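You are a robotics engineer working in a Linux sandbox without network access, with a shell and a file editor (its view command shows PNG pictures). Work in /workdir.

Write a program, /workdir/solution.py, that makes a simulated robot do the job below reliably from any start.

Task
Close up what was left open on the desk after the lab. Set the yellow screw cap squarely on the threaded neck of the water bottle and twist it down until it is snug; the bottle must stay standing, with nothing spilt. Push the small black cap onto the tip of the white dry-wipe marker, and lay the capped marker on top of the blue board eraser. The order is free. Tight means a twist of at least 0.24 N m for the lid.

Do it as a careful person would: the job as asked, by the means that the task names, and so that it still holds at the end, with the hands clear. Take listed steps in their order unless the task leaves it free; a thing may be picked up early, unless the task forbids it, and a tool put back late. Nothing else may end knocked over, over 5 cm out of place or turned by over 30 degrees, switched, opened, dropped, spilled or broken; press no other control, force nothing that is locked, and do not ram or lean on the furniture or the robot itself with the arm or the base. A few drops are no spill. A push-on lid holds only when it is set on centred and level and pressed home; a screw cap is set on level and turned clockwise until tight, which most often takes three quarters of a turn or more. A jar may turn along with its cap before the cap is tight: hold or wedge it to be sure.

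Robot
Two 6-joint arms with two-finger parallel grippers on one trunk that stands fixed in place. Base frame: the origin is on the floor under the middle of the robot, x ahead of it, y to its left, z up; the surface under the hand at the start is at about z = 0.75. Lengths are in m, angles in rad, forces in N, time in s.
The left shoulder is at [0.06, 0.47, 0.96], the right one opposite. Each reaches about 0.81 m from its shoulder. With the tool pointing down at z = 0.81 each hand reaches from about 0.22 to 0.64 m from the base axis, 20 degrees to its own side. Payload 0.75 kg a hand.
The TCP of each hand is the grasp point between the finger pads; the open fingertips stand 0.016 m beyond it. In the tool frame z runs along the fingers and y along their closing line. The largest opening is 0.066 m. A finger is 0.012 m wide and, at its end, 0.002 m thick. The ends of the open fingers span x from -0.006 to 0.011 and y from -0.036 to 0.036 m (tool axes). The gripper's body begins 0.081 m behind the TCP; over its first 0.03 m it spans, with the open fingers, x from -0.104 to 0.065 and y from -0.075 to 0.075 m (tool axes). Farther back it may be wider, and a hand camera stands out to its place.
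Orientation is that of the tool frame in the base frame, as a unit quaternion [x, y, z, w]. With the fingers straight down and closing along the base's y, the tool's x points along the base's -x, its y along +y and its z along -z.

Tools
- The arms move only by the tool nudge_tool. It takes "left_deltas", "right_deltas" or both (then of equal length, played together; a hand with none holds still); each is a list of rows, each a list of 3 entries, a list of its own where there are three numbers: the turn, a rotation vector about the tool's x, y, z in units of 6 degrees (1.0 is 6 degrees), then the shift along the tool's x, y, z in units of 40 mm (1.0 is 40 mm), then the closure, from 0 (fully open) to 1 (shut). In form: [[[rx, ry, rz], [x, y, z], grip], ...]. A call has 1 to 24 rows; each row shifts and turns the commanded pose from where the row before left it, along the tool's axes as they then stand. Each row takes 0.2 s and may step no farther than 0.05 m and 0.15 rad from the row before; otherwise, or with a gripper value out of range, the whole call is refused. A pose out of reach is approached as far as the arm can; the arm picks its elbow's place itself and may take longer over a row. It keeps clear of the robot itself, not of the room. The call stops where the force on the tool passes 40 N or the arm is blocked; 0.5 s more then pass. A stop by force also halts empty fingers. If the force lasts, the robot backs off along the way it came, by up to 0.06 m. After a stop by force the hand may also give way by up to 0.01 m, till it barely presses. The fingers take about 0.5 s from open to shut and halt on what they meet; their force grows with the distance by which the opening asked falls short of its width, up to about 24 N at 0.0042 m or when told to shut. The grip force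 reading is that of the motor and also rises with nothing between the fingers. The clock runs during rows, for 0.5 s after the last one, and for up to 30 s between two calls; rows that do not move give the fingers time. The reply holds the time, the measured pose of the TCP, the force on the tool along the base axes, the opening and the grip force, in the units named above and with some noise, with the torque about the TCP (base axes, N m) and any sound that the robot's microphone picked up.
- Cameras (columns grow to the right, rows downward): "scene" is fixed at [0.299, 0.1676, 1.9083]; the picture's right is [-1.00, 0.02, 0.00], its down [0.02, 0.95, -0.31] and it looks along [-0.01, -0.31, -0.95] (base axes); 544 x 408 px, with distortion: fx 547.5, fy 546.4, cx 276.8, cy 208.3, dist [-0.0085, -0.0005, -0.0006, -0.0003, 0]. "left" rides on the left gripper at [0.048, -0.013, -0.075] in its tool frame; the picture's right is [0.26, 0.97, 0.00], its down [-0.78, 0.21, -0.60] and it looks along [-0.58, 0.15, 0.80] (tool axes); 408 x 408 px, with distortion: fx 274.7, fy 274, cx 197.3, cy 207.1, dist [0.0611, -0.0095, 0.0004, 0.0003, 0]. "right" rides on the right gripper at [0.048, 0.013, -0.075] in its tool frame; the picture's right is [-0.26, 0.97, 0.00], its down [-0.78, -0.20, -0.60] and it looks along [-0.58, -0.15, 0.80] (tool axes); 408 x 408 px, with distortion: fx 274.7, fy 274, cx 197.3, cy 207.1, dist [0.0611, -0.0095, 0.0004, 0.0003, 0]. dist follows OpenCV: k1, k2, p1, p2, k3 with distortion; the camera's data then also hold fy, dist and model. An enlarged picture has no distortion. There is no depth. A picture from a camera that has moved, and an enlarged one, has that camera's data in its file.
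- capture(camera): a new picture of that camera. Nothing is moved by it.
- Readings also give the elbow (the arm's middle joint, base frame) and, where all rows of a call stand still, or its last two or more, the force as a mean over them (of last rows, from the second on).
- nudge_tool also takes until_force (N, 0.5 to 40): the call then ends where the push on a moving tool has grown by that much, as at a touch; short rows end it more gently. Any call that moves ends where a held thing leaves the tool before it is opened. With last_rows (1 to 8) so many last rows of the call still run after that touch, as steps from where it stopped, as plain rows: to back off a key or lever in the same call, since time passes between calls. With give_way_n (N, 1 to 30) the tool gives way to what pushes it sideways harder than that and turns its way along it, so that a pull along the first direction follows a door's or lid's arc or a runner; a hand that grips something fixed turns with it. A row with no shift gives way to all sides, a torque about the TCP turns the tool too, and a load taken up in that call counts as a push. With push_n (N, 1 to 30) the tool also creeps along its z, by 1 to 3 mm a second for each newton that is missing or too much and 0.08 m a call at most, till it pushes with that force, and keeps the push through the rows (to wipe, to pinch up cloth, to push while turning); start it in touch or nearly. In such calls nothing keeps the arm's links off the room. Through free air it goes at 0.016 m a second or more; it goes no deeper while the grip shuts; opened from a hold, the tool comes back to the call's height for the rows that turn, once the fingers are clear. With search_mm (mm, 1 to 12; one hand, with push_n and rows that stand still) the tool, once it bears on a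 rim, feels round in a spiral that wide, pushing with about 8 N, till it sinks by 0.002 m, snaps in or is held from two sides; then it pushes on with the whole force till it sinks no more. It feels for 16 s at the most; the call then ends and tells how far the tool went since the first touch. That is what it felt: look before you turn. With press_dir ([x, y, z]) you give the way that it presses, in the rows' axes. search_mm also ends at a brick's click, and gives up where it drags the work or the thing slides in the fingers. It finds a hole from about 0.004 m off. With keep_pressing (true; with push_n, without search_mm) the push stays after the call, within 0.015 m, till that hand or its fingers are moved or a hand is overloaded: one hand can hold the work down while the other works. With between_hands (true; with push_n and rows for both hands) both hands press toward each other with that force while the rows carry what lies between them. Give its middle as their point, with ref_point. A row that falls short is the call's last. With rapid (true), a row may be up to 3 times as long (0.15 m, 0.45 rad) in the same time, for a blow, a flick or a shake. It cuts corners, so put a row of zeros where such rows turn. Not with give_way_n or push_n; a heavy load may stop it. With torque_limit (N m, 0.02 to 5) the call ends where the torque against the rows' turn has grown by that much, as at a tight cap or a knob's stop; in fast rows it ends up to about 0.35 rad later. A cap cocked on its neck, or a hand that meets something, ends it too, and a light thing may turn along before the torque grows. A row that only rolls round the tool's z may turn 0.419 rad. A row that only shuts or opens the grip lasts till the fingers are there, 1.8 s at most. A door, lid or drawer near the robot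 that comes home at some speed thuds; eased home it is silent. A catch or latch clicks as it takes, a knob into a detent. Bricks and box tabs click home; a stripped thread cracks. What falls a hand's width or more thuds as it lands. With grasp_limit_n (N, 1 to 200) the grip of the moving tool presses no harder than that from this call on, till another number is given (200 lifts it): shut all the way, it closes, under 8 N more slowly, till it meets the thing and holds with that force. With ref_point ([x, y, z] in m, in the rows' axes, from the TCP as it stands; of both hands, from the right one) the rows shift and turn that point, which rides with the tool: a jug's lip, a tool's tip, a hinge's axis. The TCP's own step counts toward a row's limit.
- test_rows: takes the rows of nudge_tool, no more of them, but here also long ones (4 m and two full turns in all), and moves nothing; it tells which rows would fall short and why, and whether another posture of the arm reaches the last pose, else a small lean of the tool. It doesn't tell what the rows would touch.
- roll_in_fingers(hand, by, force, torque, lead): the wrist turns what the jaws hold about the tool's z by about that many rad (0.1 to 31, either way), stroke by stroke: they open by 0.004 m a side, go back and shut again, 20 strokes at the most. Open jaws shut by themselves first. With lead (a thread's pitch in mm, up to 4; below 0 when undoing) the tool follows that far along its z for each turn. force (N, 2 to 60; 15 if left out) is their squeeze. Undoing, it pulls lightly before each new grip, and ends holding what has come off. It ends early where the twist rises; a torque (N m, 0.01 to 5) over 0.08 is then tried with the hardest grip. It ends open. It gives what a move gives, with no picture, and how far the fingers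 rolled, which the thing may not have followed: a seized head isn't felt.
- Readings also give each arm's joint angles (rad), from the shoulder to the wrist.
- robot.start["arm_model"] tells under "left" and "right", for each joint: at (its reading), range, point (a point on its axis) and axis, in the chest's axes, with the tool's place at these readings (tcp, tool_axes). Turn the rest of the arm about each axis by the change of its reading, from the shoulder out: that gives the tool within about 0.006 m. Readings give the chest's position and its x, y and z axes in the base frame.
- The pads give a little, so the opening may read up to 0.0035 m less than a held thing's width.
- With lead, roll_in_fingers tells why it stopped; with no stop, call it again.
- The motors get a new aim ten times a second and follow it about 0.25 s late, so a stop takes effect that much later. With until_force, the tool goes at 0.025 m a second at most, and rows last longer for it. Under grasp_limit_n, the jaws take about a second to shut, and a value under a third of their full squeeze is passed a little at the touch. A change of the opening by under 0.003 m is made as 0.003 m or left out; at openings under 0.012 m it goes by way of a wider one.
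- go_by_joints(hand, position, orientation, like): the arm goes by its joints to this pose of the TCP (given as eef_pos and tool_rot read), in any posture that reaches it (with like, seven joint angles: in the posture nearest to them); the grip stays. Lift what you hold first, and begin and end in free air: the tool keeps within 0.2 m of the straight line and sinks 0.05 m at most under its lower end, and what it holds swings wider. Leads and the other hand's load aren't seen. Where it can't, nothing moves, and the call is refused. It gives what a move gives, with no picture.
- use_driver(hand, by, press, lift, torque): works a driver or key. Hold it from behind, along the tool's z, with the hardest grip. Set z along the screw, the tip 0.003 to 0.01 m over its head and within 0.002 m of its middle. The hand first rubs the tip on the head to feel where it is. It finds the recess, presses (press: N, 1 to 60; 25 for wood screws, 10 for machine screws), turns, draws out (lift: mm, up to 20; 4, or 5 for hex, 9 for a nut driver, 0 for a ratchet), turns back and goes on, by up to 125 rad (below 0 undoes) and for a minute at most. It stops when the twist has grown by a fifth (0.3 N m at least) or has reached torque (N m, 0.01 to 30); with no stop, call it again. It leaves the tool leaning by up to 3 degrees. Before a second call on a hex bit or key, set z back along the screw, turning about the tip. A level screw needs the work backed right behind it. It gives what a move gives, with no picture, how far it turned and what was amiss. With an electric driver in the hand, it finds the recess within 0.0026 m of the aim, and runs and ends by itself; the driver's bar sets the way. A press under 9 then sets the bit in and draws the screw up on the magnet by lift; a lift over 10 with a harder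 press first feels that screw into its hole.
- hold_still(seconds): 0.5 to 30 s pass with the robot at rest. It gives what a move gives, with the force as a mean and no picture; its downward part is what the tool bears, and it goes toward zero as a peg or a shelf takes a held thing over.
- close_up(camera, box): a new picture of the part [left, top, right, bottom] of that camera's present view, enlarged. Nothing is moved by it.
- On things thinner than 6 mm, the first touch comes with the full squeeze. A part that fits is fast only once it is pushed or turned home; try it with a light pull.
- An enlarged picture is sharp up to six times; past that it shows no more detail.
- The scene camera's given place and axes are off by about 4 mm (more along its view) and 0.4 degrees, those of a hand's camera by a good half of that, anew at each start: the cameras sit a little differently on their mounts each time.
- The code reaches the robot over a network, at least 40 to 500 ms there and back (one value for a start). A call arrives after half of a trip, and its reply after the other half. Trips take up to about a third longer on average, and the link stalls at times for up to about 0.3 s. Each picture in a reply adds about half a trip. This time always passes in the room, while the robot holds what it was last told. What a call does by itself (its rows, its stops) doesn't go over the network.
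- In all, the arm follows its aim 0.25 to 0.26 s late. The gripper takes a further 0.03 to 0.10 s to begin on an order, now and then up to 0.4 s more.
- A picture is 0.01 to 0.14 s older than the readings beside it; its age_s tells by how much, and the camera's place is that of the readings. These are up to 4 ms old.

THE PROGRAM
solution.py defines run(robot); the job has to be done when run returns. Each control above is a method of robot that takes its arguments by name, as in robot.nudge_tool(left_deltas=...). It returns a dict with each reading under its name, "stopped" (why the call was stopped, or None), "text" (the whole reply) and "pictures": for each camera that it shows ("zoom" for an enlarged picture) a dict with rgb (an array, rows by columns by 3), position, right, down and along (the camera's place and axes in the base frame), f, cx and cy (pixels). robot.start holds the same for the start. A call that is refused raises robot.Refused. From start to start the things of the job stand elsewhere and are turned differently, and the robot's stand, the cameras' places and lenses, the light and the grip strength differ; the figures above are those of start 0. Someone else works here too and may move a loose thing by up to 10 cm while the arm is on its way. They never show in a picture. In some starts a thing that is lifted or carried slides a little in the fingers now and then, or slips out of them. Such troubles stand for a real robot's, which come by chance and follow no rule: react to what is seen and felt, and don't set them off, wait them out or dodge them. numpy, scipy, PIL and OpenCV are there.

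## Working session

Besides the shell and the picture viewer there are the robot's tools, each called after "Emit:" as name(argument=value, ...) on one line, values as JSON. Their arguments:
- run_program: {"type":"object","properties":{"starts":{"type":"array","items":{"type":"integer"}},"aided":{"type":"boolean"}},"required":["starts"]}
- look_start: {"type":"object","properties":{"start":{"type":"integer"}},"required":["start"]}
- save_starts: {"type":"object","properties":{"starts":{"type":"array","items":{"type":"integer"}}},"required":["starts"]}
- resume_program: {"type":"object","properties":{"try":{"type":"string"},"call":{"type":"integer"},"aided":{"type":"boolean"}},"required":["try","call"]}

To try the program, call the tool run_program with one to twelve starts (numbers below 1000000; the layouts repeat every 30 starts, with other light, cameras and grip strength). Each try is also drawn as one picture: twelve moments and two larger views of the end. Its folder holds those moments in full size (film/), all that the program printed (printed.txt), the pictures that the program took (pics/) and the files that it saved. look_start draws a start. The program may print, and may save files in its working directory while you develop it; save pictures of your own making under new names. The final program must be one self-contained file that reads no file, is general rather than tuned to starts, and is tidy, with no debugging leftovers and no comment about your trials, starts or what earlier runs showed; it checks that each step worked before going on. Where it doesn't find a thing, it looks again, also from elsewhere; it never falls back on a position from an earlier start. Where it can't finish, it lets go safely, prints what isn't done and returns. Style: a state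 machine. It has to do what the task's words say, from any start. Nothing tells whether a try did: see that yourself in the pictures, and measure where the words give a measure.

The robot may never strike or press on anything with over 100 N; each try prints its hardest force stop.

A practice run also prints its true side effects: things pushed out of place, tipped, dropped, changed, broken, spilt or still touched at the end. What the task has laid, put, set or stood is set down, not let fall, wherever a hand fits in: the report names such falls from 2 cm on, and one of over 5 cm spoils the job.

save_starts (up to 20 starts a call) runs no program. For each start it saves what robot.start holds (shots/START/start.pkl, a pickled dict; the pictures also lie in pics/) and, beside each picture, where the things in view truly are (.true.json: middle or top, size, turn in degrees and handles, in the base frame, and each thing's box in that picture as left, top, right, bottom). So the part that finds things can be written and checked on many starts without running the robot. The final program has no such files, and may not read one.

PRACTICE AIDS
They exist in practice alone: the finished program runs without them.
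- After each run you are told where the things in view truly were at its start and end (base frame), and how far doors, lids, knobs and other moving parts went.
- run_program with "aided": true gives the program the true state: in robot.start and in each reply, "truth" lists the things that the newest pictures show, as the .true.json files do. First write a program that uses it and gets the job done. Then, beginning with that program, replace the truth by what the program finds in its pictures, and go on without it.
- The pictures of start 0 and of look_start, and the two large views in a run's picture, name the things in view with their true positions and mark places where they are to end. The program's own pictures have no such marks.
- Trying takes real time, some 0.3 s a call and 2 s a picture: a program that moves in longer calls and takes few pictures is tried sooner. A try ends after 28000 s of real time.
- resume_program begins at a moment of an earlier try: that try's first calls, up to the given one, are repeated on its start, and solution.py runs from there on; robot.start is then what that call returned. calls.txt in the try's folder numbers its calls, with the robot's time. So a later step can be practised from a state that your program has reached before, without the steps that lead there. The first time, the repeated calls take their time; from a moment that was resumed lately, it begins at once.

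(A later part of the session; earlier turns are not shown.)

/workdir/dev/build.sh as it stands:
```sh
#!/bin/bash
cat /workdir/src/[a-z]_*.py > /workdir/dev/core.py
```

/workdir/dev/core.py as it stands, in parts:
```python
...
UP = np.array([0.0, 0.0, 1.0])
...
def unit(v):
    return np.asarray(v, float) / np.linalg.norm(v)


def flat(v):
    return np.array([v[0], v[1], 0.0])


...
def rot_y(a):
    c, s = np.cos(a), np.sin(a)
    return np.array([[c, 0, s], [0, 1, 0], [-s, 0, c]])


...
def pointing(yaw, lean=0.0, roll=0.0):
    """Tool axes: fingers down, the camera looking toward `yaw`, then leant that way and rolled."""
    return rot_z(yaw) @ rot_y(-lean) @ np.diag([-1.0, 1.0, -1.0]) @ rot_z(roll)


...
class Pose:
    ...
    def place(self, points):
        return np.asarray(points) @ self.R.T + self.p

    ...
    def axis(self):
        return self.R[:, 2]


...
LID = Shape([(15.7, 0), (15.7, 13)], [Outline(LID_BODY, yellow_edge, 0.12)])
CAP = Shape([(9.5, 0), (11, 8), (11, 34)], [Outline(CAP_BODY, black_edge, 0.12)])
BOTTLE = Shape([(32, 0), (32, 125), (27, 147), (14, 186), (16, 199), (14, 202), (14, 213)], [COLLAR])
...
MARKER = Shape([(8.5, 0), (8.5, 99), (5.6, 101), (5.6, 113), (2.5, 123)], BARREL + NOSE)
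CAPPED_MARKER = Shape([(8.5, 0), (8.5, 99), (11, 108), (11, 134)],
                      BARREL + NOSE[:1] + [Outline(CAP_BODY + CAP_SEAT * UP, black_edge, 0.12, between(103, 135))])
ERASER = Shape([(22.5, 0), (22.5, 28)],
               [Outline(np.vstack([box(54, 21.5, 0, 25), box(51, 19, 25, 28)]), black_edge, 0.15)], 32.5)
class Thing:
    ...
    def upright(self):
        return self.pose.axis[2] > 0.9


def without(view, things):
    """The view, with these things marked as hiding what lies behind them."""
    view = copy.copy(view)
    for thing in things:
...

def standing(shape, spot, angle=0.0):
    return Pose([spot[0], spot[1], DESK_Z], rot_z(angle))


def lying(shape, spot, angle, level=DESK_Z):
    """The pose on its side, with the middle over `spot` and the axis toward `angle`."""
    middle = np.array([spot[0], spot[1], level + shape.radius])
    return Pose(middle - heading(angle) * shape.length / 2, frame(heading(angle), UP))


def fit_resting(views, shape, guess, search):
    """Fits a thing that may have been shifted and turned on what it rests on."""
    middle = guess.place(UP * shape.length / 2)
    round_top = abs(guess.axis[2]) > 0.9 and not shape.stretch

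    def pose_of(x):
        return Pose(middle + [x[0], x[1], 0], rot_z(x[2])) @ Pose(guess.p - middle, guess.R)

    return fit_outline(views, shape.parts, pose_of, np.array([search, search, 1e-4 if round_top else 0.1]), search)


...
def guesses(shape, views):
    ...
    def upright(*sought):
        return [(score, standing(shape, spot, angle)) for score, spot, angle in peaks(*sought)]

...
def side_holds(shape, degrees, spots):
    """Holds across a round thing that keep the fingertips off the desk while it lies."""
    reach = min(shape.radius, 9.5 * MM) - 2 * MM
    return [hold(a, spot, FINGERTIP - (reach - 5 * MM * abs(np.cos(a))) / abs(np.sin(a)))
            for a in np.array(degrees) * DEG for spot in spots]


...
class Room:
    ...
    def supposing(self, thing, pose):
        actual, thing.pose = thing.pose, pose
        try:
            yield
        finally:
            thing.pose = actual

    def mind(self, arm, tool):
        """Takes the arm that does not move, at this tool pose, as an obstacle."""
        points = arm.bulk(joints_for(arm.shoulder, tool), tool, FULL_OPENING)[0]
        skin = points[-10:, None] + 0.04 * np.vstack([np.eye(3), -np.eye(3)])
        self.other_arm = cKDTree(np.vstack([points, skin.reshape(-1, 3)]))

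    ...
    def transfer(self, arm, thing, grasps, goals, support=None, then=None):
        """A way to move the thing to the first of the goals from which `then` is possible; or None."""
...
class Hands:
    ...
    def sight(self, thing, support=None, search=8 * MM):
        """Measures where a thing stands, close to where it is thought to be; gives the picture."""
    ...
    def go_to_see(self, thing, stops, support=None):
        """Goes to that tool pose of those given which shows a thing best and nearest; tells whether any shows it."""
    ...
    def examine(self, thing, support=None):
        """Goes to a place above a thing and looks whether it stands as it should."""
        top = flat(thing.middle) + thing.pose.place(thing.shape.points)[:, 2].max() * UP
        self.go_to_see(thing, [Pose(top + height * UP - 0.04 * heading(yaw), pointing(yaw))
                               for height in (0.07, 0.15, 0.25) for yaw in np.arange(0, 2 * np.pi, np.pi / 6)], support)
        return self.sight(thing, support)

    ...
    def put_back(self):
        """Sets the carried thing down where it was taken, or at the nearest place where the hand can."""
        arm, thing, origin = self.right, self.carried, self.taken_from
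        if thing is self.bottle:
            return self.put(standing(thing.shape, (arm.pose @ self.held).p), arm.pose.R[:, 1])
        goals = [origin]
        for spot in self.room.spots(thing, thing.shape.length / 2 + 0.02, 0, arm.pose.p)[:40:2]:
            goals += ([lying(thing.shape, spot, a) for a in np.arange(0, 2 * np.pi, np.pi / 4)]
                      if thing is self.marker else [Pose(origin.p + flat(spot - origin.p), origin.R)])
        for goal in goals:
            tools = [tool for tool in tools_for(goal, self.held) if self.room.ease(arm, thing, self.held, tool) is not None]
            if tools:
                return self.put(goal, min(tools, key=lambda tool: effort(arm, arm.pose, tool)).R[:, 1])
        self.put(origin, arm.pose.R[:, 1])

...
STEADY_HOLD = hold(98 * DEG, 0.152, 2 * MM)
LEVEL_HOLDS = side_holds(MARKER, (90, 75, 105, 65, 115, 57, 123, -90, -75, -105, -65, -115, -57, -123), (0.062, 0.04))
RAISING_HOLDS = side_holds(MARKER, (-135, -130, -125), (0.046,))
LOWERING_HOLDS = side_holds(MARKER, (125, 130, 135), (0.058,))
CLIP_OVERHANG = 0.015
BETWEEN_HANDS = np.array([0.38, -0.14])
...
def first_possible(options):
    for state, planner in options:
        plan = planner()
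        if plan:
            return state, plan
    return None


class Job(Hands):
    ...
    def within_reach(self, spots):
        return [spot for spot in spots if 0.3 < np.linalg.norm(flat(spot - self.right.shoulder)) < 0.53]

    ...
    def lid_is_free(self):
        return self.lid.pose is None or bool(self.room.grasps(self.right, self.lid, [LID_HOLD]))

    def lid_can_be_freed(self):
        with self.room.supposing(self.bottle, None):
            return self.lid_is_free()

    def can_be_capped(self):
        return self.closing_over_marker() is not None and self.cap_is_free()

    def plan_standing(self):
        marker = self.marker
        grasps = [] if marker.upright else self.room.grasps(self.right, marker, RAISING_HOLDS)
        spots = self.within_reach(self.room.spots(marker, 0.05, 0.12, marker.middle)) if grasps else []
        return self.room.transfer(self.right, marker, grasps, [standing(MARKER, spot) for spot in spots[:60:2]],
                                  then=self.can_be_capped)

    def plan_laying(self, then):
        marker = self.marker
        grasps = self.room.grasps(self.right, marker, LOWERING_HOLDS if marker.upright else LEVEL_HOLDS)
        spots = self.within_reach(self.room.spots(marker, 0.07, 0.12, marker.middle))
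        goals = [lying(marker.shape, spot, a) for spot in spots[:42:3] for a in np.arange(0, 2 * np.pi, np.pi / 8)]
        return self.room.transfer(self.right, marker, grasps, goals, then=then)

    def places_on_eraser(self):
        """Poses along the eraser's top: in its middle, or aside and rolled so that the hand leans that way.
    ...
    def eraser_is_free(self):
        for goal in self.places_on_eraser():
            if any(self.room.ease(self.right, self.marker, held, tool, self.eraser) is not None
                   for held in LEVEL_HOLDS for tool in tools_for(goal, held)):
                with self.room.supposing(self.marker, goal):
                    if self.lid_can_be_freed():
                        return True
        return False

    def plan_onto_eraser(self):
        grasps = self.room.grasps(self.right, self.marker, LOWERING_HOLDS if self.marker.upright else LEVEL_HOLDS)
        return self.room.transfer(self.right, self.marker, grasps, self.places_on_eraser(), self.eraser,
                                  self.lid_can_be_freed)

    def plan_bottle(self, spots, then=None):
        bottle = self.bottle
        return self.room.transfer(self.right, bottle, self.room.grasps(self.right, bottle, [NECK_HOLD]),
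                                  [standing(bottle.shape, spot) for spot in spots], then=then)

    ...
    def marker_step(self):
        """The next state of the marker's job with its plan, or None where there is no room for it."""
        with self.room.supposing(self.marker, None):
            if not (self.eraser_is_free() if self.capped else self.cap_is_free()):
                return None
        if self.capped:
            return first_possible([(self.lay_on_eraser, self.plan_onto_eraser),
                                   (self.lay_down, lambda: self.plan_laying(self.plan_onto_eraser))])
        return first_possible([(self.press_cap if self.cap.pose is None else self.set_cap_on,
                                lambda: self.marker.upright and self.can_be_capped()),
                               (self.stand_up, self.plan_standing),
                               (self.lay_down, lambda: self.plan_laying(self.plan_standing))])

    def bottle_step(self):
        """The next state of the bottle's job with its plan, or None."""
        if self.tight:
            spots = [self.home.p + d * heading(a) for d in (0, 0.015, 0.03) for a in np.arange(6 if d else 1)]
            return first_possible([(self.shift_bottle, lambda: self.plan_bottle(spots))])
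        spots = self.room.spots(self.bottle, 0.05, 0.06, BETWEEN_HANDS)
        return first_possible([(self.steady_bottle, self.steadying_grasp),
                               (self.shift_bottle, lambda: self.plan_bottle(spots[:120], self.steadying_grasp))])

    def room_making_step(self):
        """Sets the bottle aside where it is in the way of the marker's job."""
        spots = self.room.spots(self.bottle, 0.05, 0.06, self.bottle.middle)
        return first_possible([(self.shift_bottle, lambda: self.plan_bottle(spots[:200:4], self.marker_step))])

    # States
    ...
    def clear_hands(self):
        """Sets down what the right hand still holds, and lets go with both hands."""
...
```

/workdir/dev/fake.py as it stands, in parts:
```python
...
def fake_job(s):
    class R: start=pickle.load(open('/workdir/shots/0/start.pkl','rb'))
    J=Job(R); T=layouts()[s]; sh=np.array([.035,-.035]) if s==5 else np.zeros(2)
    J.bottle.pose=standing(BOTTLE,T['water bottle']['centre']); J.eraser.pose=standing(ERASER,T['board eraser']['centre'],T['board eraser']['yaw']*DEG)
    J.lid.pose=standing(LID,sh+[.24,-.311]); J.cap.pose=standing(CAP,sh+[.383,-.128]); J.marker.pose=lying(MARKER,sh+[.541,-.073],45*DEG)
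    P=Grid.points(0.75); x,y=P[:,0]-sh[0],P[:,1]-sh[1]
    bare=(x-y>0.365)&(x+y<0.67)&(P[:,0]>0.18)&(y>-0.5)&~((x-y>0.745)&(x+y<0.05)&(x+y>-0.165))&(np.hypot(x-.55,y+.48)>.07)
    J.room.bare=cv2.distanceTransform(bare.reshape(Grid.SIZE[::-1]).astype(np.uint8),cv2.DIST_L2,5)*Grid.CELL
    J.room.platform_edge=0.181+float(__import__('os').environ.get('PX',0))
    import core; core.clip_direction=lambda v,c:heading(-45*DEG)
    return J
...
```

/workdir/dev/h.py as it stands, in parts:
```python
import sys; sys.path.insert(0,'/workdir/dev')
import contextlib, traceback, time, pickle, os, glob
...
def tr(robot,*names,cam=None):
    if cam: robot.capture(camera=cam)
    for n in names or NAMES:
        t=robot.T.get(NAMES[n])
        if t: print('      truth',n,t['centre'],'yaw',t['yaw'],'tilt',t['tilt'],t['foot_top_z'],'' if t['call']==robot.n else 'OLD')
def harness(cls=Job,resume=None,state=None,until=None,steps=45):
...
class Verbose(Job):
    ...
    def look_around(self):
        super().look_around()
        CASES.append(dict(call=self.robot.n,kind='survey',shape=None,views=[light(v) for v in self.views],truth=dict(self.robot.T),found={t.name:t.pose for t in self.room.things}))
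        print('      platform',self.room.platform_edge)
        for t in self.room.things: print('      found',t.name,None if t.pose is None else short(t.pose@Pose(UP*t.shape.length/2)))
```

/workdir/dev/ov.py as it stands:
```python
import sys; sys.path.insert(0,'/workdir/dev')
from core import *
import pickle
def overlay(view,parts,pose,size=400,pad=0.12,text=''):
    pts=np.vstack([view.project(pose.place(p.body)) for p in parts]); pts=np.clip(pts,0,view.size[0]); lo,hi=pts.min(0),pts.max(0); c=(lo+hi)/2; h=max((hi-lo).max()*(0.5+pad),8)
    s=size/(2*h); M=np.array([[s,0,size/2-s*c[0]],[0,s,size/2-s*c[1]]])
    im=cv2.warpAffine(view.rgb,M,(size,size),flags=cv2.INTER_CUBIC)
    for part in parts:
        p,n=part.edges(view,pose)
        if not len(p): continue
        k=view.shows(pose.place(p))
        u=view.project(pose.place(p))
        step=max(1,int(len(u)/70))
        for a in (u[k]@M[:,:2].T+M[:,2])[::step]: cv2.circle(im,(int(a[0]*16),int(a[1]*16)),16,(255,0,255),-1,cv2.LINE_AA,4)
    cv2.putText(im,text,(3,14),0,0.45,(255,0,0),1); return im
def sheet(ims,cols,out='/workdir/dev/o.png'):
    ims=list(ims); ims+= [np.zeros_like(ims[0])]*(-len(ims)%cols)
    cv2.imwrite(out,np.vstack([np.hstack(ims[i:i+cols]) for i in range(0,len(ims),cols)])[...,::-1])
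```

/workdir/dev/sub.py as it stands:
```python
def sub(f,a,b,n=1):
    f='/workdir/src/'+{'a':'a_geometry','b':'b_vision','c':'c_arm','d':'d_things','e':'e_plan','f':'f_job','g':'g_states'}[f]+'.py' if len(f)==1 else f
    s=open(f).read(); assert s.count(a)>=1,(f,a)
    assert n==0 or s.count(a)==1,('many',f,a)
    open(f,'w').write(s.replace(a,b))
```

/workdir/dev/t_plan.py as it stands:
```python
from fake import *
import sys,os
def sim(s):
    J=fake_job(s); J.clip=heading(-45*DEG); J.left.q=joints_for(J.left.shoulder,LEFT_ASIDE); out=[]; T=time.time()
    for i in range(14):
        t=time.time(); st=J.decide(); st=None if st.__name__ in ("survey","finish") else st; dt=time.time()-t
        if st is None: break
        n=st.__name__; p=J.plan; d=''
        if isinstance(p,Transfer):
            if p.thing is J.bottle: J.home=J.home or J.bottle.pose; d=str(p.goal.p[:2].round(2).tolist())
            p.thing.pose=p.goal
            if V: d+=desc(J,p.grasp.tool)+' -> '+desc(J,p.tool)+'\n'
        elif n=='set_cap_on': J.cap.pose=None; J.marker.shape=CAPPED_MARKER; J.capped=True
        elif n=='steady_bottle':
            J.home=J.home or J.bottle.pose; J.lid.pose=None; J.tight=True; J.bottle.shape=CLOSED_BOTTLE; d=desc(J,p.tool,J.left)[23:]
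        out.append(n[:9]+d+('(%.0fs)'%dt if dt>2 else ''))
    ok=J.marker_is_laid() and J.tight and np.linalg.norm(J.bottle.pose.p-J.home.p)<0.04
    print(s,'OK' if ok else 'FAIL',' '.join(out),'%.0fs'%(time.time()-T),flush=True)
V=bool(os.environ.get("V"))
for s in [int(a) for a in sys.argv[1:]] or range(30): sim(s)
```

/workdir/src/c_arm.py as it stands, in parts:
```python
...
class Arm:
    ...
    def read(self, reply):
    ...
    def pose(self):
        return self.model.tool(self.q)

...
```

```bash
cd /workdir/dev; cat > /tmp/e3.py <<'E'
import sys; sys.path.insert(0,'/workdir/dev')
from sub import sub
sub('g','''LEVEL_HOLDS = side_holds(MARKER, (90, 75, 105, 65, 115, 57, 123, -90, -75, -105, -65, -115, -57, -123), (0.062, 0.04))
RAISING_HOLDS = side_holds(MARKER, (-135, -130, -125), (0.046,))
LOWERING_HOLDS = side_holds(MARKER, (125, 130, 135), (0.058,))
''','''LEVEL_ANGLES = (90, 75, 105, 65, 115, 57, 123, -90, -75, -105, -65, -115, -57, -123)
SideHolds = namedtuple("SideHolds", "level raising lowering")
MARKER_HOLDS = SideHolds(side_holds(MARKER, LEVEL_ANGLES, (0.062, 0.04)),
                         side_holds(MARKER, (-135, -130, -125), (0.046,)), side_holds(MARKER, (125, 130, 135), (0.058,)))
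SIDE_HOLDS = {MARKER: MARKER_HOLDS, CAPPED_MARKER: MARKER_HOLDS} | {
    shape: SideHolds(side_holds(shape, LEVEL_ANGLES, (shape.length / 2,)),
                     side_holds(shape, (-135, -130, -140), (height,)),
                     side_holds(shape, (-45, -50, -40), (shape.length - height,)))
    for shape, height in ((CAP, 0.02), (LID, 0.0095))}
''')
sub('g','''    def plan_standing(self):
        marker = self.marker
        grasps = [] if marker.upright else self.room.grasps(self.right, marker, RAISING_HOLDS)
        spots = self.within_reach(self.room.spots(marker, 0.05, 0.12, marker.middle)) if grasps else []
        return self.room.transfer(self.right, marker, grasps, [standing(MARKER, spot) for spot in spots[:60:2]],
                                  then=self.can_be_capped)

    def plan_laying(self, then):
        marker = self.marker
        grasps = self.room.grasps(self.right, marker, LOWERING_HOLDS if marker.upright else LEVEL_HOLDS)
        spots = self.within_reach(self.room.spots(marker, 0.07, 0.12, marker.middle))
        goals = [lying(marker.shape, spot, a) for spot in spots[:42:3] for a in np.arange(0, 2 * np.pi, np.pi / 8)]
        return self.room.transfer(self.right, marker, grasps, goals, then=then)
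''','''    def plan_standing(self, thing, then):
        grasps = self.room.grasps(self.right, thing, SIDE_HOLDS[thing.shape].raising) if thing.lies else []
        spots = self.within_reach(self.room.spots(thing, 0.05, 0.12, thing.middle)) if grasps else []
        return self.room.transfer(self.right, thing, grasps, [standing(spot) for spot in spots[:60:2]], then=then)

    def laying_grasps(self, thing):
        holds = SIDE_HOLDS[thing.shape]
        return self.room.grasps(self.right, thing, holds.level if thing.lies else holds.lowering)

    def plan_laying(self, thing, then):
        spots = self.within_reach(self.room.spots(thing, 0.07, 0.12, thing.middle))
        goals = [lying(thing.shape, spot, a) for spot in spots[:42:3] for a in np.arange(0, 2 * np.pi, np.pi / 8)]
        return self.room.transfer(self.right, thing, self.laying_grasps(thing), goals, then=then)

    def standing_step(self, thing, then):
        """Stands a thing on its foot, or first lays it where and how that can be done."""
        def stand():
            return self.plan_standing(thing, then)

        return first_possible([(self.stand_up, stand), (self.lay_down, lambda: self.plan_laying(thing, stand))])
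''')
sub('g','for held in LEVEL_HOLDS for tool','for held in MARKER_HOLDS.level for tool')
sub('g','''        grasps = self.room.grasps(self.right, self.marker, LOWERING_HOLDS if self.marker.upright else LEVEL_HOLDS)
        return self.room.transfer(self.right, self.marker, grasps, self.places_on_eraser(), self.eraser,
                                  self.lid_can_be_freed)
''','''        return self.room.transfer(self.right, self.marker, self.laying_grasps(self.marker), self.places_on_eraser(),
                                  self.eraser, self.lid_can_be_freed)
''')
sub('g','''        with self.room.supposing(self.marker, None):
            if not (self.eraser_is_free()''','''        if self.cap.pose is not None and not self.cap.upright:
            return self.standing_step(self.cap, self.cap_is_free)
        with self.room.supposing(self.marker, None):
            if not (self.eraser_is_free()''')
sub('g','lambda: self.plan_laying(self.plan_onto_eraser))])','lambda: self.plan_laying(self.marker, self.plan_onto_eraser))])')
sub('g','''        return first_possible([(self.press_cap if self.cap.pose is None else self.set_cap_on,
                                lambda: self.marker.upright and self.can_be_capped()),
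                               (self.stand_up, self.plan_standing),
                               (self.lay_down, lambda: self.plan_laying(self.plan_standing))])
''','''        if self.marker.upright and self.can_be_capped():
            return self.press_cap if self.cap.pose is None else self.set_cap_on, None
        return self.standing_step(self.marker, self.can_be_capped)
''')
sub('g','''        spots = self.room.spots(self.bottle, 0.05, 0.06, BETWEEN_HANDS)
''','''        spots = self.room.spots(self.bottle, 0.05, 0.06, BETWEEN_HANDS)
        if self.lid.pose is not None and not self.lid.upright:
            return self.righting_lid() or self.room_making_step(self.righting_lid)
''')
sub('g','''    def room_making_step(self):
        """Sets the bottle aside where it is in the way of the marker's job."""
        spots = self.room.spots(self.bottle, 0.05, 0.06, self.bottle.middle)
        return first_possible([(self.shift_bottle, lambda: self.plan_bottle(spots[:200:4], self.marker_step))])
''','''    def righting_lid(self):
        return self.standing_step(self.lid, self.lid_is_free)

    def room_making_step(self, then=None):
        """Sets the bottle aside where it is in the way of another step, by default the marker's."""
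        spots = self.room.spots(self.bottle, 0.05, 0.06, self.bottle.middle)
        return first_possible([(self.shift_bottle, lambda: self.plan_bottle(spots[:200:4], then or self.marker_step))])
''')
sub('g','''            return self.lid_is_free()

    def can_be''','''            return self.lid_is_free() or not self.lid.upright

    def can_be''')
sub('g','standing(bottle.shape, spot)','standing(spot)')
sub('f','standing(thing.shape, (arm.pose @ self.held).p)','standing((arm.pose @ self.held).p)')
sub('d','def standing(shape, spot, angle=0.0):','def standing(spot, angle=0.0):')
sub('d','standing(shape, spot, angle))','standing(spot, angle))')
sub('d','''        return self.pose.axis[2] > 0.9
''','''        return self.pose.axis[2] > 0.9

    @property
    def lies(self):
        return abs(self.pose.axis[2]) < 0.9
''')
sub('d','''def fit_resting(''','''def reversed_pose(shape, pose):
    """The pose that fills the same place with the ends changed over."""
    return pose @ Pose(UP * shape.length, rot_y(np.pi))


def fit_resting(''')
import re
s=open('/workdir/dev/fake.py').read(); s=re.sub(r'standing\((BOTTLE|ERASER|LID|CAP),','standing(',s); open('/workdir/dev/fake.py','w').write(s)
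E
python /tmp/e3.py && bash build.sh && python t_plan.py 0 21 27 && cat > ../solution.py <<'E'
import sys; sys.path.insert(0,'/workdir/dev')
from h import *
class X(Verbose):
    def shoot(s,t):
        top=flat(t.middle)+t.pose.place(t.shape.points)[:,2].max()*UP
        try:
            s.examine(t); s.sight(t)
            if t.lies:
                for way in (1,-1):
                    a=t.pose.axis*way
                    st=[Pose(top+h*UP+d*a,pointing(y)) for h in (.05,.08) for d in (.0,.03,.06) for y in np.arange(0,2*np.pi,np.pi/6)]
                    st=[p for p in st if unit((p@s.right.camera).p-t.middle)@a>.5]
                    if s.go_to_see(t,st): s.sight(t)
        except Setback as e: print('shoot',e)
    def decide(s):
        s.room.mind(s.left,s.left.pose)
        for t,h in ((s.cap,.02),(s.lid,.0095)):
            s.room.patience=3000
            s.shoot(t)
            flip=lambda: setattr(t,'pose',reversed_pose(t.shape,t.pose))
            flip()
            st=s.standing_step(t,lambda:True)
            if not st: print('no plan',t.name); flip(); continue
            for k in range(6):
                s.plan=st[1]; print('==',st[0].__name__,'call',s.robot.n,t.name)
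                try: st[0]()
                except Setback as e: print('setback',e); s.clear_hands(); break
                s.shoot(t); tr(s.robot,t.name)
                if t.upright: break
                st=s.standing_step(t,lambda:True)
                if not st: break
        s.look_around()
        return None
run=harness(X)
E
```

```text
0 OK lay_down stand_up set_cap_o lay_on_er shift_bot[0.38, -0.14] steady_bolean82 az-90 q[ 1.2 -2.1  0.8 -0.8] shift_bot[0.32, -0.36] 1s
21 OK lay_down stand_up set_cap_o lay_down lay_on_er shift_bot[0.38, -0.14] steady_bolean82 az-90 q[ 1.2 -2.1  0.8 -0.8] shift_bot[0.43, -0.29] 1s
27 OK shift_bot[0.35, -0.22] lay_down stand_up set_cap_o lay_down lay_on_er shift_bot[0.38, -0.14] steady_bolean82 az-90 q[ 1.2 -2.1  0.8 -0.8] shift_bot[0.37, -0.22] 2s
```

Emit:
run_program(starts=[1,9,14,18], aided=true)

```text
start 1: the program ran to its end; ended at 384 s after 277 calls; force stops 0; side effects: board marker/cap tipped; picture: runs/027_start1/film.png
truly, at the start (base frame, m): dry-wipe marker middle [0.541, -0.073, 0.758], turned -45.0 degrees; board eraser middle [0.41, -0.243, 0.764], turned 61.0 degrees; water bottle middle [0.307, -0.205, 0.856], turned -25.0 degrees; microphone mute key middle [0.264, -0.54, 0.925], slid to -0.0 (shut 0.0, open 0.002); monitor screen middle [0.565, -0.657, 1.033], turned to -0.0 degrees (shut 0.0, open 15.0); microphone head middle [0.264, -0.54, 0.87], turned to -0.0 degrees (shut 0.0, open 35.0); kit leaflet middle [0.386, -0.443, 0.751], its own corners [[0.296, -0.453, 0.75], [0.366, -0.531, 0.751], [0.476, -0.432, 0.75], [0.406, -0.354, 0.75]], 100% lying open; phone home key middle [0.503, -0.433, 0.761], slid to -0.0 (shut 0.0, open 0.002); microphone cord middle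 [0.398, -0.617, 0.781]; pen middle [0.534, -0.489, 0.765], turned -42.0 degrees; desk microphone middle [0.264, -0.54, 0.8], turned -45.0 degrees; mobile phone middle [0.55, -0.479, 0.755], turned -45.0 degrees; lid middle [0.24, -0.311, 0.756], turned -45.0 degrees; white bottle cap middle [0.301, -0.654, 0.76], turned -45.0 degrees; sticky note middle [0.728, -0.459, 0.866], turned -45.0 degrees; paper scrap middle [0.38, -0.663, 0.751], its own corners [[0.349, -0.644, 0.751], [0.374, -0.698, 0.751], [0.41, -0.681, 0.751], [0.385, -0.627, 0.75]], 100% lying open
truly, at the end (base frame, m): dry-wipe marker middle [0.541, -0.073, 0.758], turned -45.0 degrees; board eraser middle [0.41, -0.243, 0.764], turned 61.0 degrees; water bottle middle [0.307, -0.205, 0.856], turned -25.0 degrees; microphone mute key middle [0.264, -0.54, 0.925], slid to -0.0 (shut 0.0, open 0.002); lid middle [0.395, -0.064, 0.756], turned 145.0 degrees; microphone head middle [0.264, -0.54, 0.87], turned to -0.0 degrees (shut 0.0, open 35.0)
truly, parts that move: microphone mute key slides from 0 (shut) to 2 (open) mm: -0 at the start, -0 to -0 on the way, -0 at the end; monitor screen turns from 0 (shut) to 15 (open) degrees: -0 at the start, -0 to -0 on the way, -0 at the end; microphone head turns from 0 (shut) to 35 (open) degrees: -0 at the start, -0 to -0 on the way, -0 at the end; phone home key slides from 0 (shut) to 2 (open) mm: -0 at the start, -0 to -0 on the way, -0 at the end; top left desk drawer slides from 0 (shut) to 400 (open) mm: 0 at the start, 0 to 0 on the way, 0 at the end; middle left desk drawer slides from 0 (shut) to 400 (open) mm: 0 at the start, 0 to 0 on the way, 0 at the end

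start 9: the program ran to its end; ended at 173 s after 126 calls; force stops 0; side effects: none; picture: runs/027_start9/film.png
truly, at the start (base frame, m): dry-wipe marker middle [0.541, -0.073, 0.758], turned -45.0 degrees; board eraser middle [0.278, -0.207, 0.764], turned 167.0 degrees; water bottle middle [0.402, -0.24, 0.856], turned 32.0 degrees; microphone mute key middle [0.264, -0.54, 0.925], slid to -0.0 (shut 0.0, open 0.002); microphone head middle [0.264, -0.54, 0.87], turned to -0.0 degrees (shut 0.0, open 35.0); monitor screen middle [0.565, -0.657, 1.033], turned to -0.0 degrees (shut 0.0, open 15.0); kit leaflet middle [0.386, -0.443, 0.751], its own corners [[0.296, -0.453, 0.75], [0.366, -0.531, 0.751], [0.476, -0.432, 0.75], [0.406, -0.354, 0.75]], 100% lying open; desk microphone middle [0.264, -0.54, 0.8], turned -45.0 degrees; microphone cord middle [0.398, -0.617, 0.781]; phone home key middle [0.503, -0.433, 0.761], slid to -0.0 (shut 0.0, open 0.002); pen middle [0.534, -0.489, 0.765], turned -42.0 degrees; lid middle [0.24, -0.311, 0.756], turned -45.0 degrees; mobile phone middle [0.55, -0.479, 0.755], turned -45.0 degrees; white bottle cap middle [0.301, -0.654, 0.76], turned -45.0 degrees; paper scrap middle [0.38, -0.663, 0.751], its own corners [[0.349, -0.644, 0.751], [0.374, -0.698, 0.751], [0.41, -0.681, 0.751], [0.385, -0.627, 0.75]], 100% lying open; sticky note middle [0.728, -0.459, 0.866], turned -45.0 degrees
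truly, at the end (base frame, m): dry-wipe marker middle [0.541, -0.073, 0.759], turned -45.0 degrees; board eraser middle [0.278, -0.207, 0.764], turned 167.0 degrees; water bottle middle [0.402, -0.24, 0.856], turned 32.0 degrees; marker cap middle [0.383, -0.128, 0.767], turned -45.0 degrees; microphone mute key middle [0.264, -0.54, 0.925], slid to -0.0 (shut 0.0, open 0.002); microphone head middle [0.264, -0.54, 0.87], turned to -0.0 degrees (shut 0.0, open 35.0)
truly, parts that move: microphone mute key slides from 0 (shut) to 2 (open) mm: -0 at the start, -0 to -0 on the way, -0 at the end; microphone head turns from 0 (shut) to 35 (open) degrees: -0 at the start, -0 to -0 on the way, -0 at the end; monitor screen turns from 0 (shut) to 15 (open) degrees: -0 at the start, -0 to -0 on the way, -0 at the end; phone home key slides from 0 (shut) to 2 (open) mm: -0 at the start, -0 to -0 on the way, -0 at the end; top left desk drawer slides from 0 (shut) to 400 (open) mm: 0 at the start, 0 to 0 on the way, 0 at the end; middle left desk drawer slides from 0 (shut) to 400 (open) mm: 0 at the start, 0 to 0 on the way, 0 at the end; blue car rear right wheel turns from 0 (shut) to 360 (open) degrees: 2.1 at the start, 2.1 to 2.1 on the way, 2.1 at the end

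start 14: the program ran to its end; ended at 337 s after 209 calls; force stops 0; side effects: board marker/cap tipped; picture: runs/027_start14/film.png
truly, at the start (base frame, m): dry-wipe marker middle [0.541, -0.073, 0.758], turned -45.0 degrees; board eraser middle [0.267, -0.196, 0.764], turned 3.0 degrees; water bottle middle [0.458, -0.33, 0.856], turned -97.0 degrees; microphone head middle [0.264, -0.54, 0.87], turned to -0.0 degrees (shut 0.0, open 35.0); monitor screen middle [0.565, -0.657, 1.033], turned to -0.0 degrees (shut 0.0, open 15.0); desk microphone middle [0.264, -0.54, 0.8], turned -45.0 degrees; kit leaflet middle [0.386, -0.443, 0.751], its own corners [[0.296, -0.453, 0.75], [0.366, -0.531, 0.751], [0.476, -0.432, 0.75], [0.406, -0.354, 0.75]], 100% lying open; microphone cord middle [0.398, -0.617, 0.781]; phone home key middle [0.503, -0.433, 0.761], slid to -0.0 (shut 0.0, open 0.002); pen middle [0.534, -0.489, 0.765], turned -42.0 degrees; white bottle cap middle [0.301, -0.654, 0.76], turned -45.0 degrees; lid middle [0.24, -0.311, 0.756], turned -45.0 degrees; mobile phone middle [0.55, -0.479, 0.755], turned -45.0 degrees; paper scrap middle [0.38, -0.663, 0.751], its own corners [[0.349, -0.644, 0.751], [0.374, -0.698, 0.751], [0.41, -0.681, 0.751], [0.385, -0.627, 0.75]], 100% lying open
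truly, at the end (base frame, m): board eraser middle [0.332, -0.263, 0.764], turned 4.0 degrees; water bottle middle [0.458, -0.33, 0.856], turned -97.0 degrees; marker cap middle [0.418, -0.178, 0.767], turned 126.0 degrees; lid middle [0.387, -0.082, 0.756], turned 141.0 degrees; microphone head middle [0.264, -0.54, 0.87], turned to -0.0 degrees (shut 0.0, open 35.0)
truly, parts that move: microphone head turns from 0 (shut) to 35 (open) degrees: -0 at the start, -0 to -0 on the way, -0 at the end; monitor screen turns from 0 (shut) to 15 (open) degrees: -0 at the start, -0 to -0 on the way, -0 at the end; phone home key slides from 0 (shut) to 2 (open) mm: -0 at the start, -0 to -0 on the way, -0 at the end; top left desk drawer slides from 0 (shut) to 400 (open) mm: 0 at the start, 0 to 0 on the way, 0 at the end; middle left desk drawer slides from 0 (shut) to 400 (open) mm: 0 at the start, 0 to 0 on the way, 0 at the end; blue car rear right wheel turns from 0 (shut) to 360 (open) degrees: 2.1 at the start, 2.1 to 2.1 on the way, 2.1 at the end; microphone mute key slides from 0 (shut) to 2 (open) mm: -0 at the start, -0 to -0 on the way, -0 at the end

start 18: the program ran to its end; ended at 321 s after 206 calls; force stops 0; side effects: board marker/cap tipped; picture: runs/027_start18/film.png
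truly, at the start (base frame, m): dry-wipe marker middle [0.541, -0.073, 0.758], turned -45.0 degrees; board eraser middle [0.431, -0.191, 0.764], turned 39.0 degrees; water bottle middle [0.446, -0.3, 0.856], turned 82.0 degrees; microphone mute key middle [0.264, -0.539, 0.925], slid to -0.0 (shut 0.0, open 0.002); microphone head middle [0.264, -0.539, 0.87], turned to -0.0 degrees (shut 0.0, open 35.0); lid middle [0.241, -0.311, 0.756], turned -45.0 degrees
truly, at the end (base frame, m): dry-wipe marker middle [0.541, -0.073, 0.758], turned -45.0 degrees; board eraser middle [0.431, -0.191, 0.764], turned 39.0 degrees; water bottle middle [0.446, -0.3, 0.856], turned 82.0 degrees; lid middle [0.297, -0.291, 0.756], turned 80.0 degrees; marker cap middle [0.377, -0.083, 0.767], turned -46.0 degrees; microphone mute key middle [0.264, -0.539, 0.925], slid to -0.0 (shut 0.0, open 0.002); microphone head middle [0.264, -0.539, 0.87], turned to -0.0 degrees (shut 0.0, open 35.0)
truly, parts that move: microphone mute key slides from 0 (shut) to 2 (open) mm: -0 at the start, -0 to -0 on the way, -0 at the end; microphone head turns from 0 (shut) to 35 (open) degrees: -0 at the start, -0 to -0 on the way, -0 at the end; monitor screen turns from 0 (shut) to 15 (open) degrees: -0 at the start, -0 to -0 on the way, -0 at the end; phone home key slides from 0 (shut) to 2 (open) mm: -0 at the start, -0 to -0 on the way, -0 at the end; top left desk drawer slides from 0 (shut) to 400 (open) mm: 0 at the start, 0 to 0 on the way, 0 at the end; middle left desk drawer slides from 0 (shut) to 400 (open) mm: 0 at the start, 0 to 0 on the way, 0 at the end; blue car rear right wheel turns from 0 (shut) to 360 (open) degrees: 2.1 at the start, 2.1 to 2.1 on the way, 2.1 at the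 end
```

```bash
cd /workdir; ls; wc -l src/*; cat dev/h.py; cat solution.py
```

```text
dev
pics
runs
shots
solution.py
src
start0
   168 src/a_geometry.py
   385 src/b_vision.py
   348 src/c_arm.py
   268 src/d_things.py
   269 src/e_plan.py
   294 src/f_job.py
   433 src/g_states.py
  2165 total
import sys; sys.path.insert(0,'/workdir/dev')
import contextlib, traceback, time, pickle, os, glob
import core
from core import *
import ov
np.set_printoptions(precision=2,suppress=True,linewidth=220)
SHAPES={n:v for n,v in vars(core).items() if isinstance(v,Shape)}
class Rec:
    def __init__(s,robot,start=None,base=0):
        s.r=robot; s.start=start or robot.start; s.log=[('start',{},s.start)]; s.Refused=robot.Refused; s.base=base; s.T={}; s.time=0
    def __getattr__(s,n):
        f=getattr(s.r,n)
        def g(**k):
            r=f(**k); s.log.append((n,k,r)); s.time=r.get('time',s.time)
            if 'truth' in r and r.get('pictures'): s.T={**s.T,**{t['name']:dict(t,call=s.n) for t in r['truth']}}
            x=extra(r) if n not in('close_up','capture') else []
            if x or r.get('stopped'): print('      !',s.n,r.get('stopped'),x)
            return r
        return g
    @property
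    def n(s): return s.base+len(s.log)-1
    def save(s): pickle.dump(s.log,open('log.pkl','wb'))
def extra(r):
    return [l for l in r['text'].split('\n') if not l.startswith(('left_','right_','chest','time','left joints','right joints','stops so far'))]
class P(pickle.Pickler):
    def persistent_id(s,o):
        if isinstance(o,Rec): return 'robot'
        if isinstance(o,DeskMap): return 'desk'
        if isinstance(o,Shape): return next(n for n,v in SHAPES.items() if v is o)
def load(path,robot):
    desk=pickle.load(open(os.path.dirname(path)+'/desk.pkl','rb'))
    class U(pickle.Unpickler):
        def persistent_load(s,i): return robot if i=='robot' else desk if i=='desk' else SHAPES[i]
    return U(open(path,'rb')).load()
def snapshot(job,state):
    r=job.robot
    if not os.path.exists('desk.pkl') and job.desk.wood.any(): pickle.dump(job.desk,open('desk.pkl','wb'))
    P(open(f'snap_{r.n}.pkl','wb')).dump((vars(job),state.__name__,r.start))
FITS=[]; CASES=[]
def light(v):
    w=copy.copy(v); w.hidden=np.packbits(v.hidden); return w
def heavy(w):
    v=copy.copy(w); v.hidden=np.unpackbits(w.hidden)[:w.size[0]*w.size[1]].reshape(w.size[::-1])>0; return v
def cases(run):
    C=pickle.load(open(glob.glob(f'/workdir/runs/{run}*/cases.pkl')[0],'rb'))
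    for c in C: c['views']=[heavy(v) for v in c['views']]
    return C
def watch(robot):
    f0=core.fit_outline
    def fit(views,parts,pose_of,spread,search):
        f=f0(views,parts,pose_of,spread,search)
        if len(views)==1:
            FITS.append(ov.overlay(views[0],parts,f.pose,240,text=f'{robot.n} {f.in_sight:.2f} {f.agreed:.2f}'))
            fr=sys._getframe(1).f_locals
            if 'shape' in fr: CASES.append(dict(call=robot.n,kind=sys._getframe(1).f_code.co_name,shape=next(n for n,v in SHAPES.items() if v is fr['shape']),views=[light(v) for v in views],guess=pose_of(np.zeros(len(spread))),search=search,fit=f,tool=fr.get('tool'),truth=dict(robot.T)))
            g=pose_of(np.zeros(len(spread))).gap_to(f.pose)
            print('      fit',robot.n,sys._getframe(1).f_code.co_name,g[:3]*1e3,g[3:]/DEG,'%.2f %.2f'%(f.in_sight,f.agreed))
        return f
    core.fit_outline=fit
    def wrapm(cls,name,after):
        f=getattr(cls,name)
        def g(s,*a,**k):
            n=robot.n; r=f(s,*a,**k); after(s,r,n,*a,**k); return r
        setattr(cls,name,g)
    def aft_settle(s,r,n,goal,*a,**k): show(s,goal,f'      settle {r} in {robot.n-n}')
    wrapm(Arm,'settle',aft_settle)
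    wrapm(Arm,'hover',lambda s,r,n,goal,*a,**k: show(s,goal,f'      hover {r} in {robot.n-n}'))
    def aft_take(s,r,n,q,camera,cov):
        if not r: print('      rejected sighting')
    wrapm(Arm,'take_in',aft_take)
    l0=Arm.look
    def look(s,around=None,width=None):
        b=s.pose; n=len(s.sightings); v=l0(s,around,width); v.located=len(s.sightings)!=n
        if around is None: g=b.gap_to(s.pose); print('      look',robot.n,s.side,v.located,g[:3]*1e3,g[3:]/DEG)
        return v
    Arm.look=look
    wrapm(Arm,'grip',lambda s,r,n,o,*a,**k: o==0 and print('      grip',robot.n,s.opening,s.reply[s.side+'_finger_force']))
def desc(arm,t):
    q=joints_for(arm.shoulder,t); return 'p%s lean%.0f az%.0f q%s'%(t.p.round(3).tolist(),angle_between(t.axis,-UP)/DEG,azimuth(t.axis)/DEG,q[2:].round(1))
def show(A,goal=None,tag=''):
    r=A.reply; s=A.side
    e='' if goal is None else f"err {goal.gap_to(A.pose)[:3]*1e3} {goal.gap_to(A.pose)[3:]/DEG}"
    print(tag,A.robot.n,e,'F',r[s+'_force'],'T',r[s+'_wrist_torque'],'w',r[s+'_width'])
NAMES={'marker':'dry-wipe marker','marker cap':'marker cap','screw cap':'lid','bottle':'water bottle','eraser':'board eraser'}
def tr(robot,*names,cam=None):
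    if cam: robot.capture(camera=cam)
    for n in names or NAMES:
        t=robot.T.get(NAMES[n])
        if t: print('      truth',n,t['centre'],'yaw',t['yaw'],'tilt',t['tilt'],t['foot_top_z'],'' if t['call']==robot.n else 'OLD')
def harness(cls=Job,resume=None,state=None,until=None,steps=45):
    def run(robot):
        robot=Rec(robot); t0=time.time()
        with open('out.txt','w',buffering=1) as f, contextlib.redirect_stdout(f):
            try:
                watch(robot)
                if resume:
                    d,name,robot.start=load('/workdir/runs/%s/snap_%d.pkl'%resume,robot); robot.base=resume[1]
                    job=cls.__new__(cls); vars(job).update(d); st=getattr(job,state or name)
                else: job=cls(robot); st=job.start
                for i in range(steps):
                    if st is None: break
                    if st.__name__!='decide': print('==',st.__name__,'call',robot.n,'t',robot.time,'real %.0f'%(time.time()-t0)); snapshot(job,st)
                    if st.__name__==until: break
                    st=job.step(st)
                print('== end call',robot.n,'t',robot.time,'real %.0f'%(time.time()-t0))
            except Exception: traceback.print_exc(file=f)
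            finally:
                robot.save(); pickle.dump(CASES,open('cases.pkl','wb'))
                for k in range(0,len(FITS),35): ov.sheet(FITS[k:k+35],7,f'fits{k//35}.png')
    return run
def short(P): return '%s tilt %.1f az %.0f'%(P.p*1e3,angle_between(P.axis,UP)/DEG,azimuth(P.axis)/DEG)
class Verbose(Job):
    def carry_out(self):
        print('  ',self.plan.thing.name,'pick',desc(self.right,self.plan.grasp.tool),'| put',desc(self.right,self.plan.tool))
        super().carry_out()
    def let_go(self):
        t=self.carried; super().let_go(); tr(self.robot,t.name,cam='right' if self.robot.T else None); t.pose and print('      believed',t.middle*1e3)
    def sight_in_hand(self,*a):
        b=self.held; r=super().sight_in_hand(*a); m=UP*self.carried.shape.length/2
        print('      in hand',r,'moved',(self.held.place(m)-b.place(m))*1e3,turn_of(self.held.R@b.R.T)/DEG,'middle',short(self.right.pose@self.held@Pose(m))); tr(self.robot,self.carried.name)
        return r
    def look_around(self):
        super().look_around()
        CASES.append(dict(call=self.robot.n,kind='survey',shape=None,views=[light(v) for v in self.views],truth=dict(self.robot.T),found={t.name:t.pose for t in self.room.things}))
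        print('      platform',self.room.platform_edge)
        for t in self.room.things: print('      found',t.name,None if t.pose is None else short(t.pose@Pose(UP*t.shape.length/2)))
import sys; sys.path.insert(0,'/workdir/dev')
from h import *
class X(Verbose):
    def shoot(s,t):
        top=flat(t.middle)+t.pose.place(t.shape.points)[:,2].max()*UP
        try:
            s.examine(t); s.sight(t)
            if t.lies:
                for way in (1,-1):
                    a=t.pose.axis*way
                    st=[Pose(top+h*UP+d*a,pointing(y)) for h in (.05,.08) for d in (.0,.03,.06) for y in np.arange(0,2*np.pi,np.pi/6)]
                    st=[p for p in st if unit((p@s.right.camera).p-t.middle)@a>.5]
                    if s.go_to_see(t,st): s.sight(t)
        except Setback as e: print('shoot',e)
    def decide(s):
        s.room.mind(s.left,s.left.pose)
        for t,h in ((s.cap,.02),(s.lid,.0095)):
            s.room.patience=3000
            s.shoot(t)
            flip=lambda: setattr(t,'pose',reversed_pose(t.shape,t.pose))
            flip()
            st=s.standing_step(t,lambda:True)
            if not st: print('no plan',t.name); flip(); continue
            for k in range(6):
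                s.plan=st[1]; print('==',st[0].__name__,'call',s.robot.n,t.name)
                try: st[0]()
                except Setback as e: print('setback',e); s.clear_hands(); break
                s.shoot(t); tr(s.robot,t.name)
                if t.upright: break
                st=s.standing_step(t,lambda:True)
                if not st: break
        s.look_around()
        return None
run=harness(X)
```

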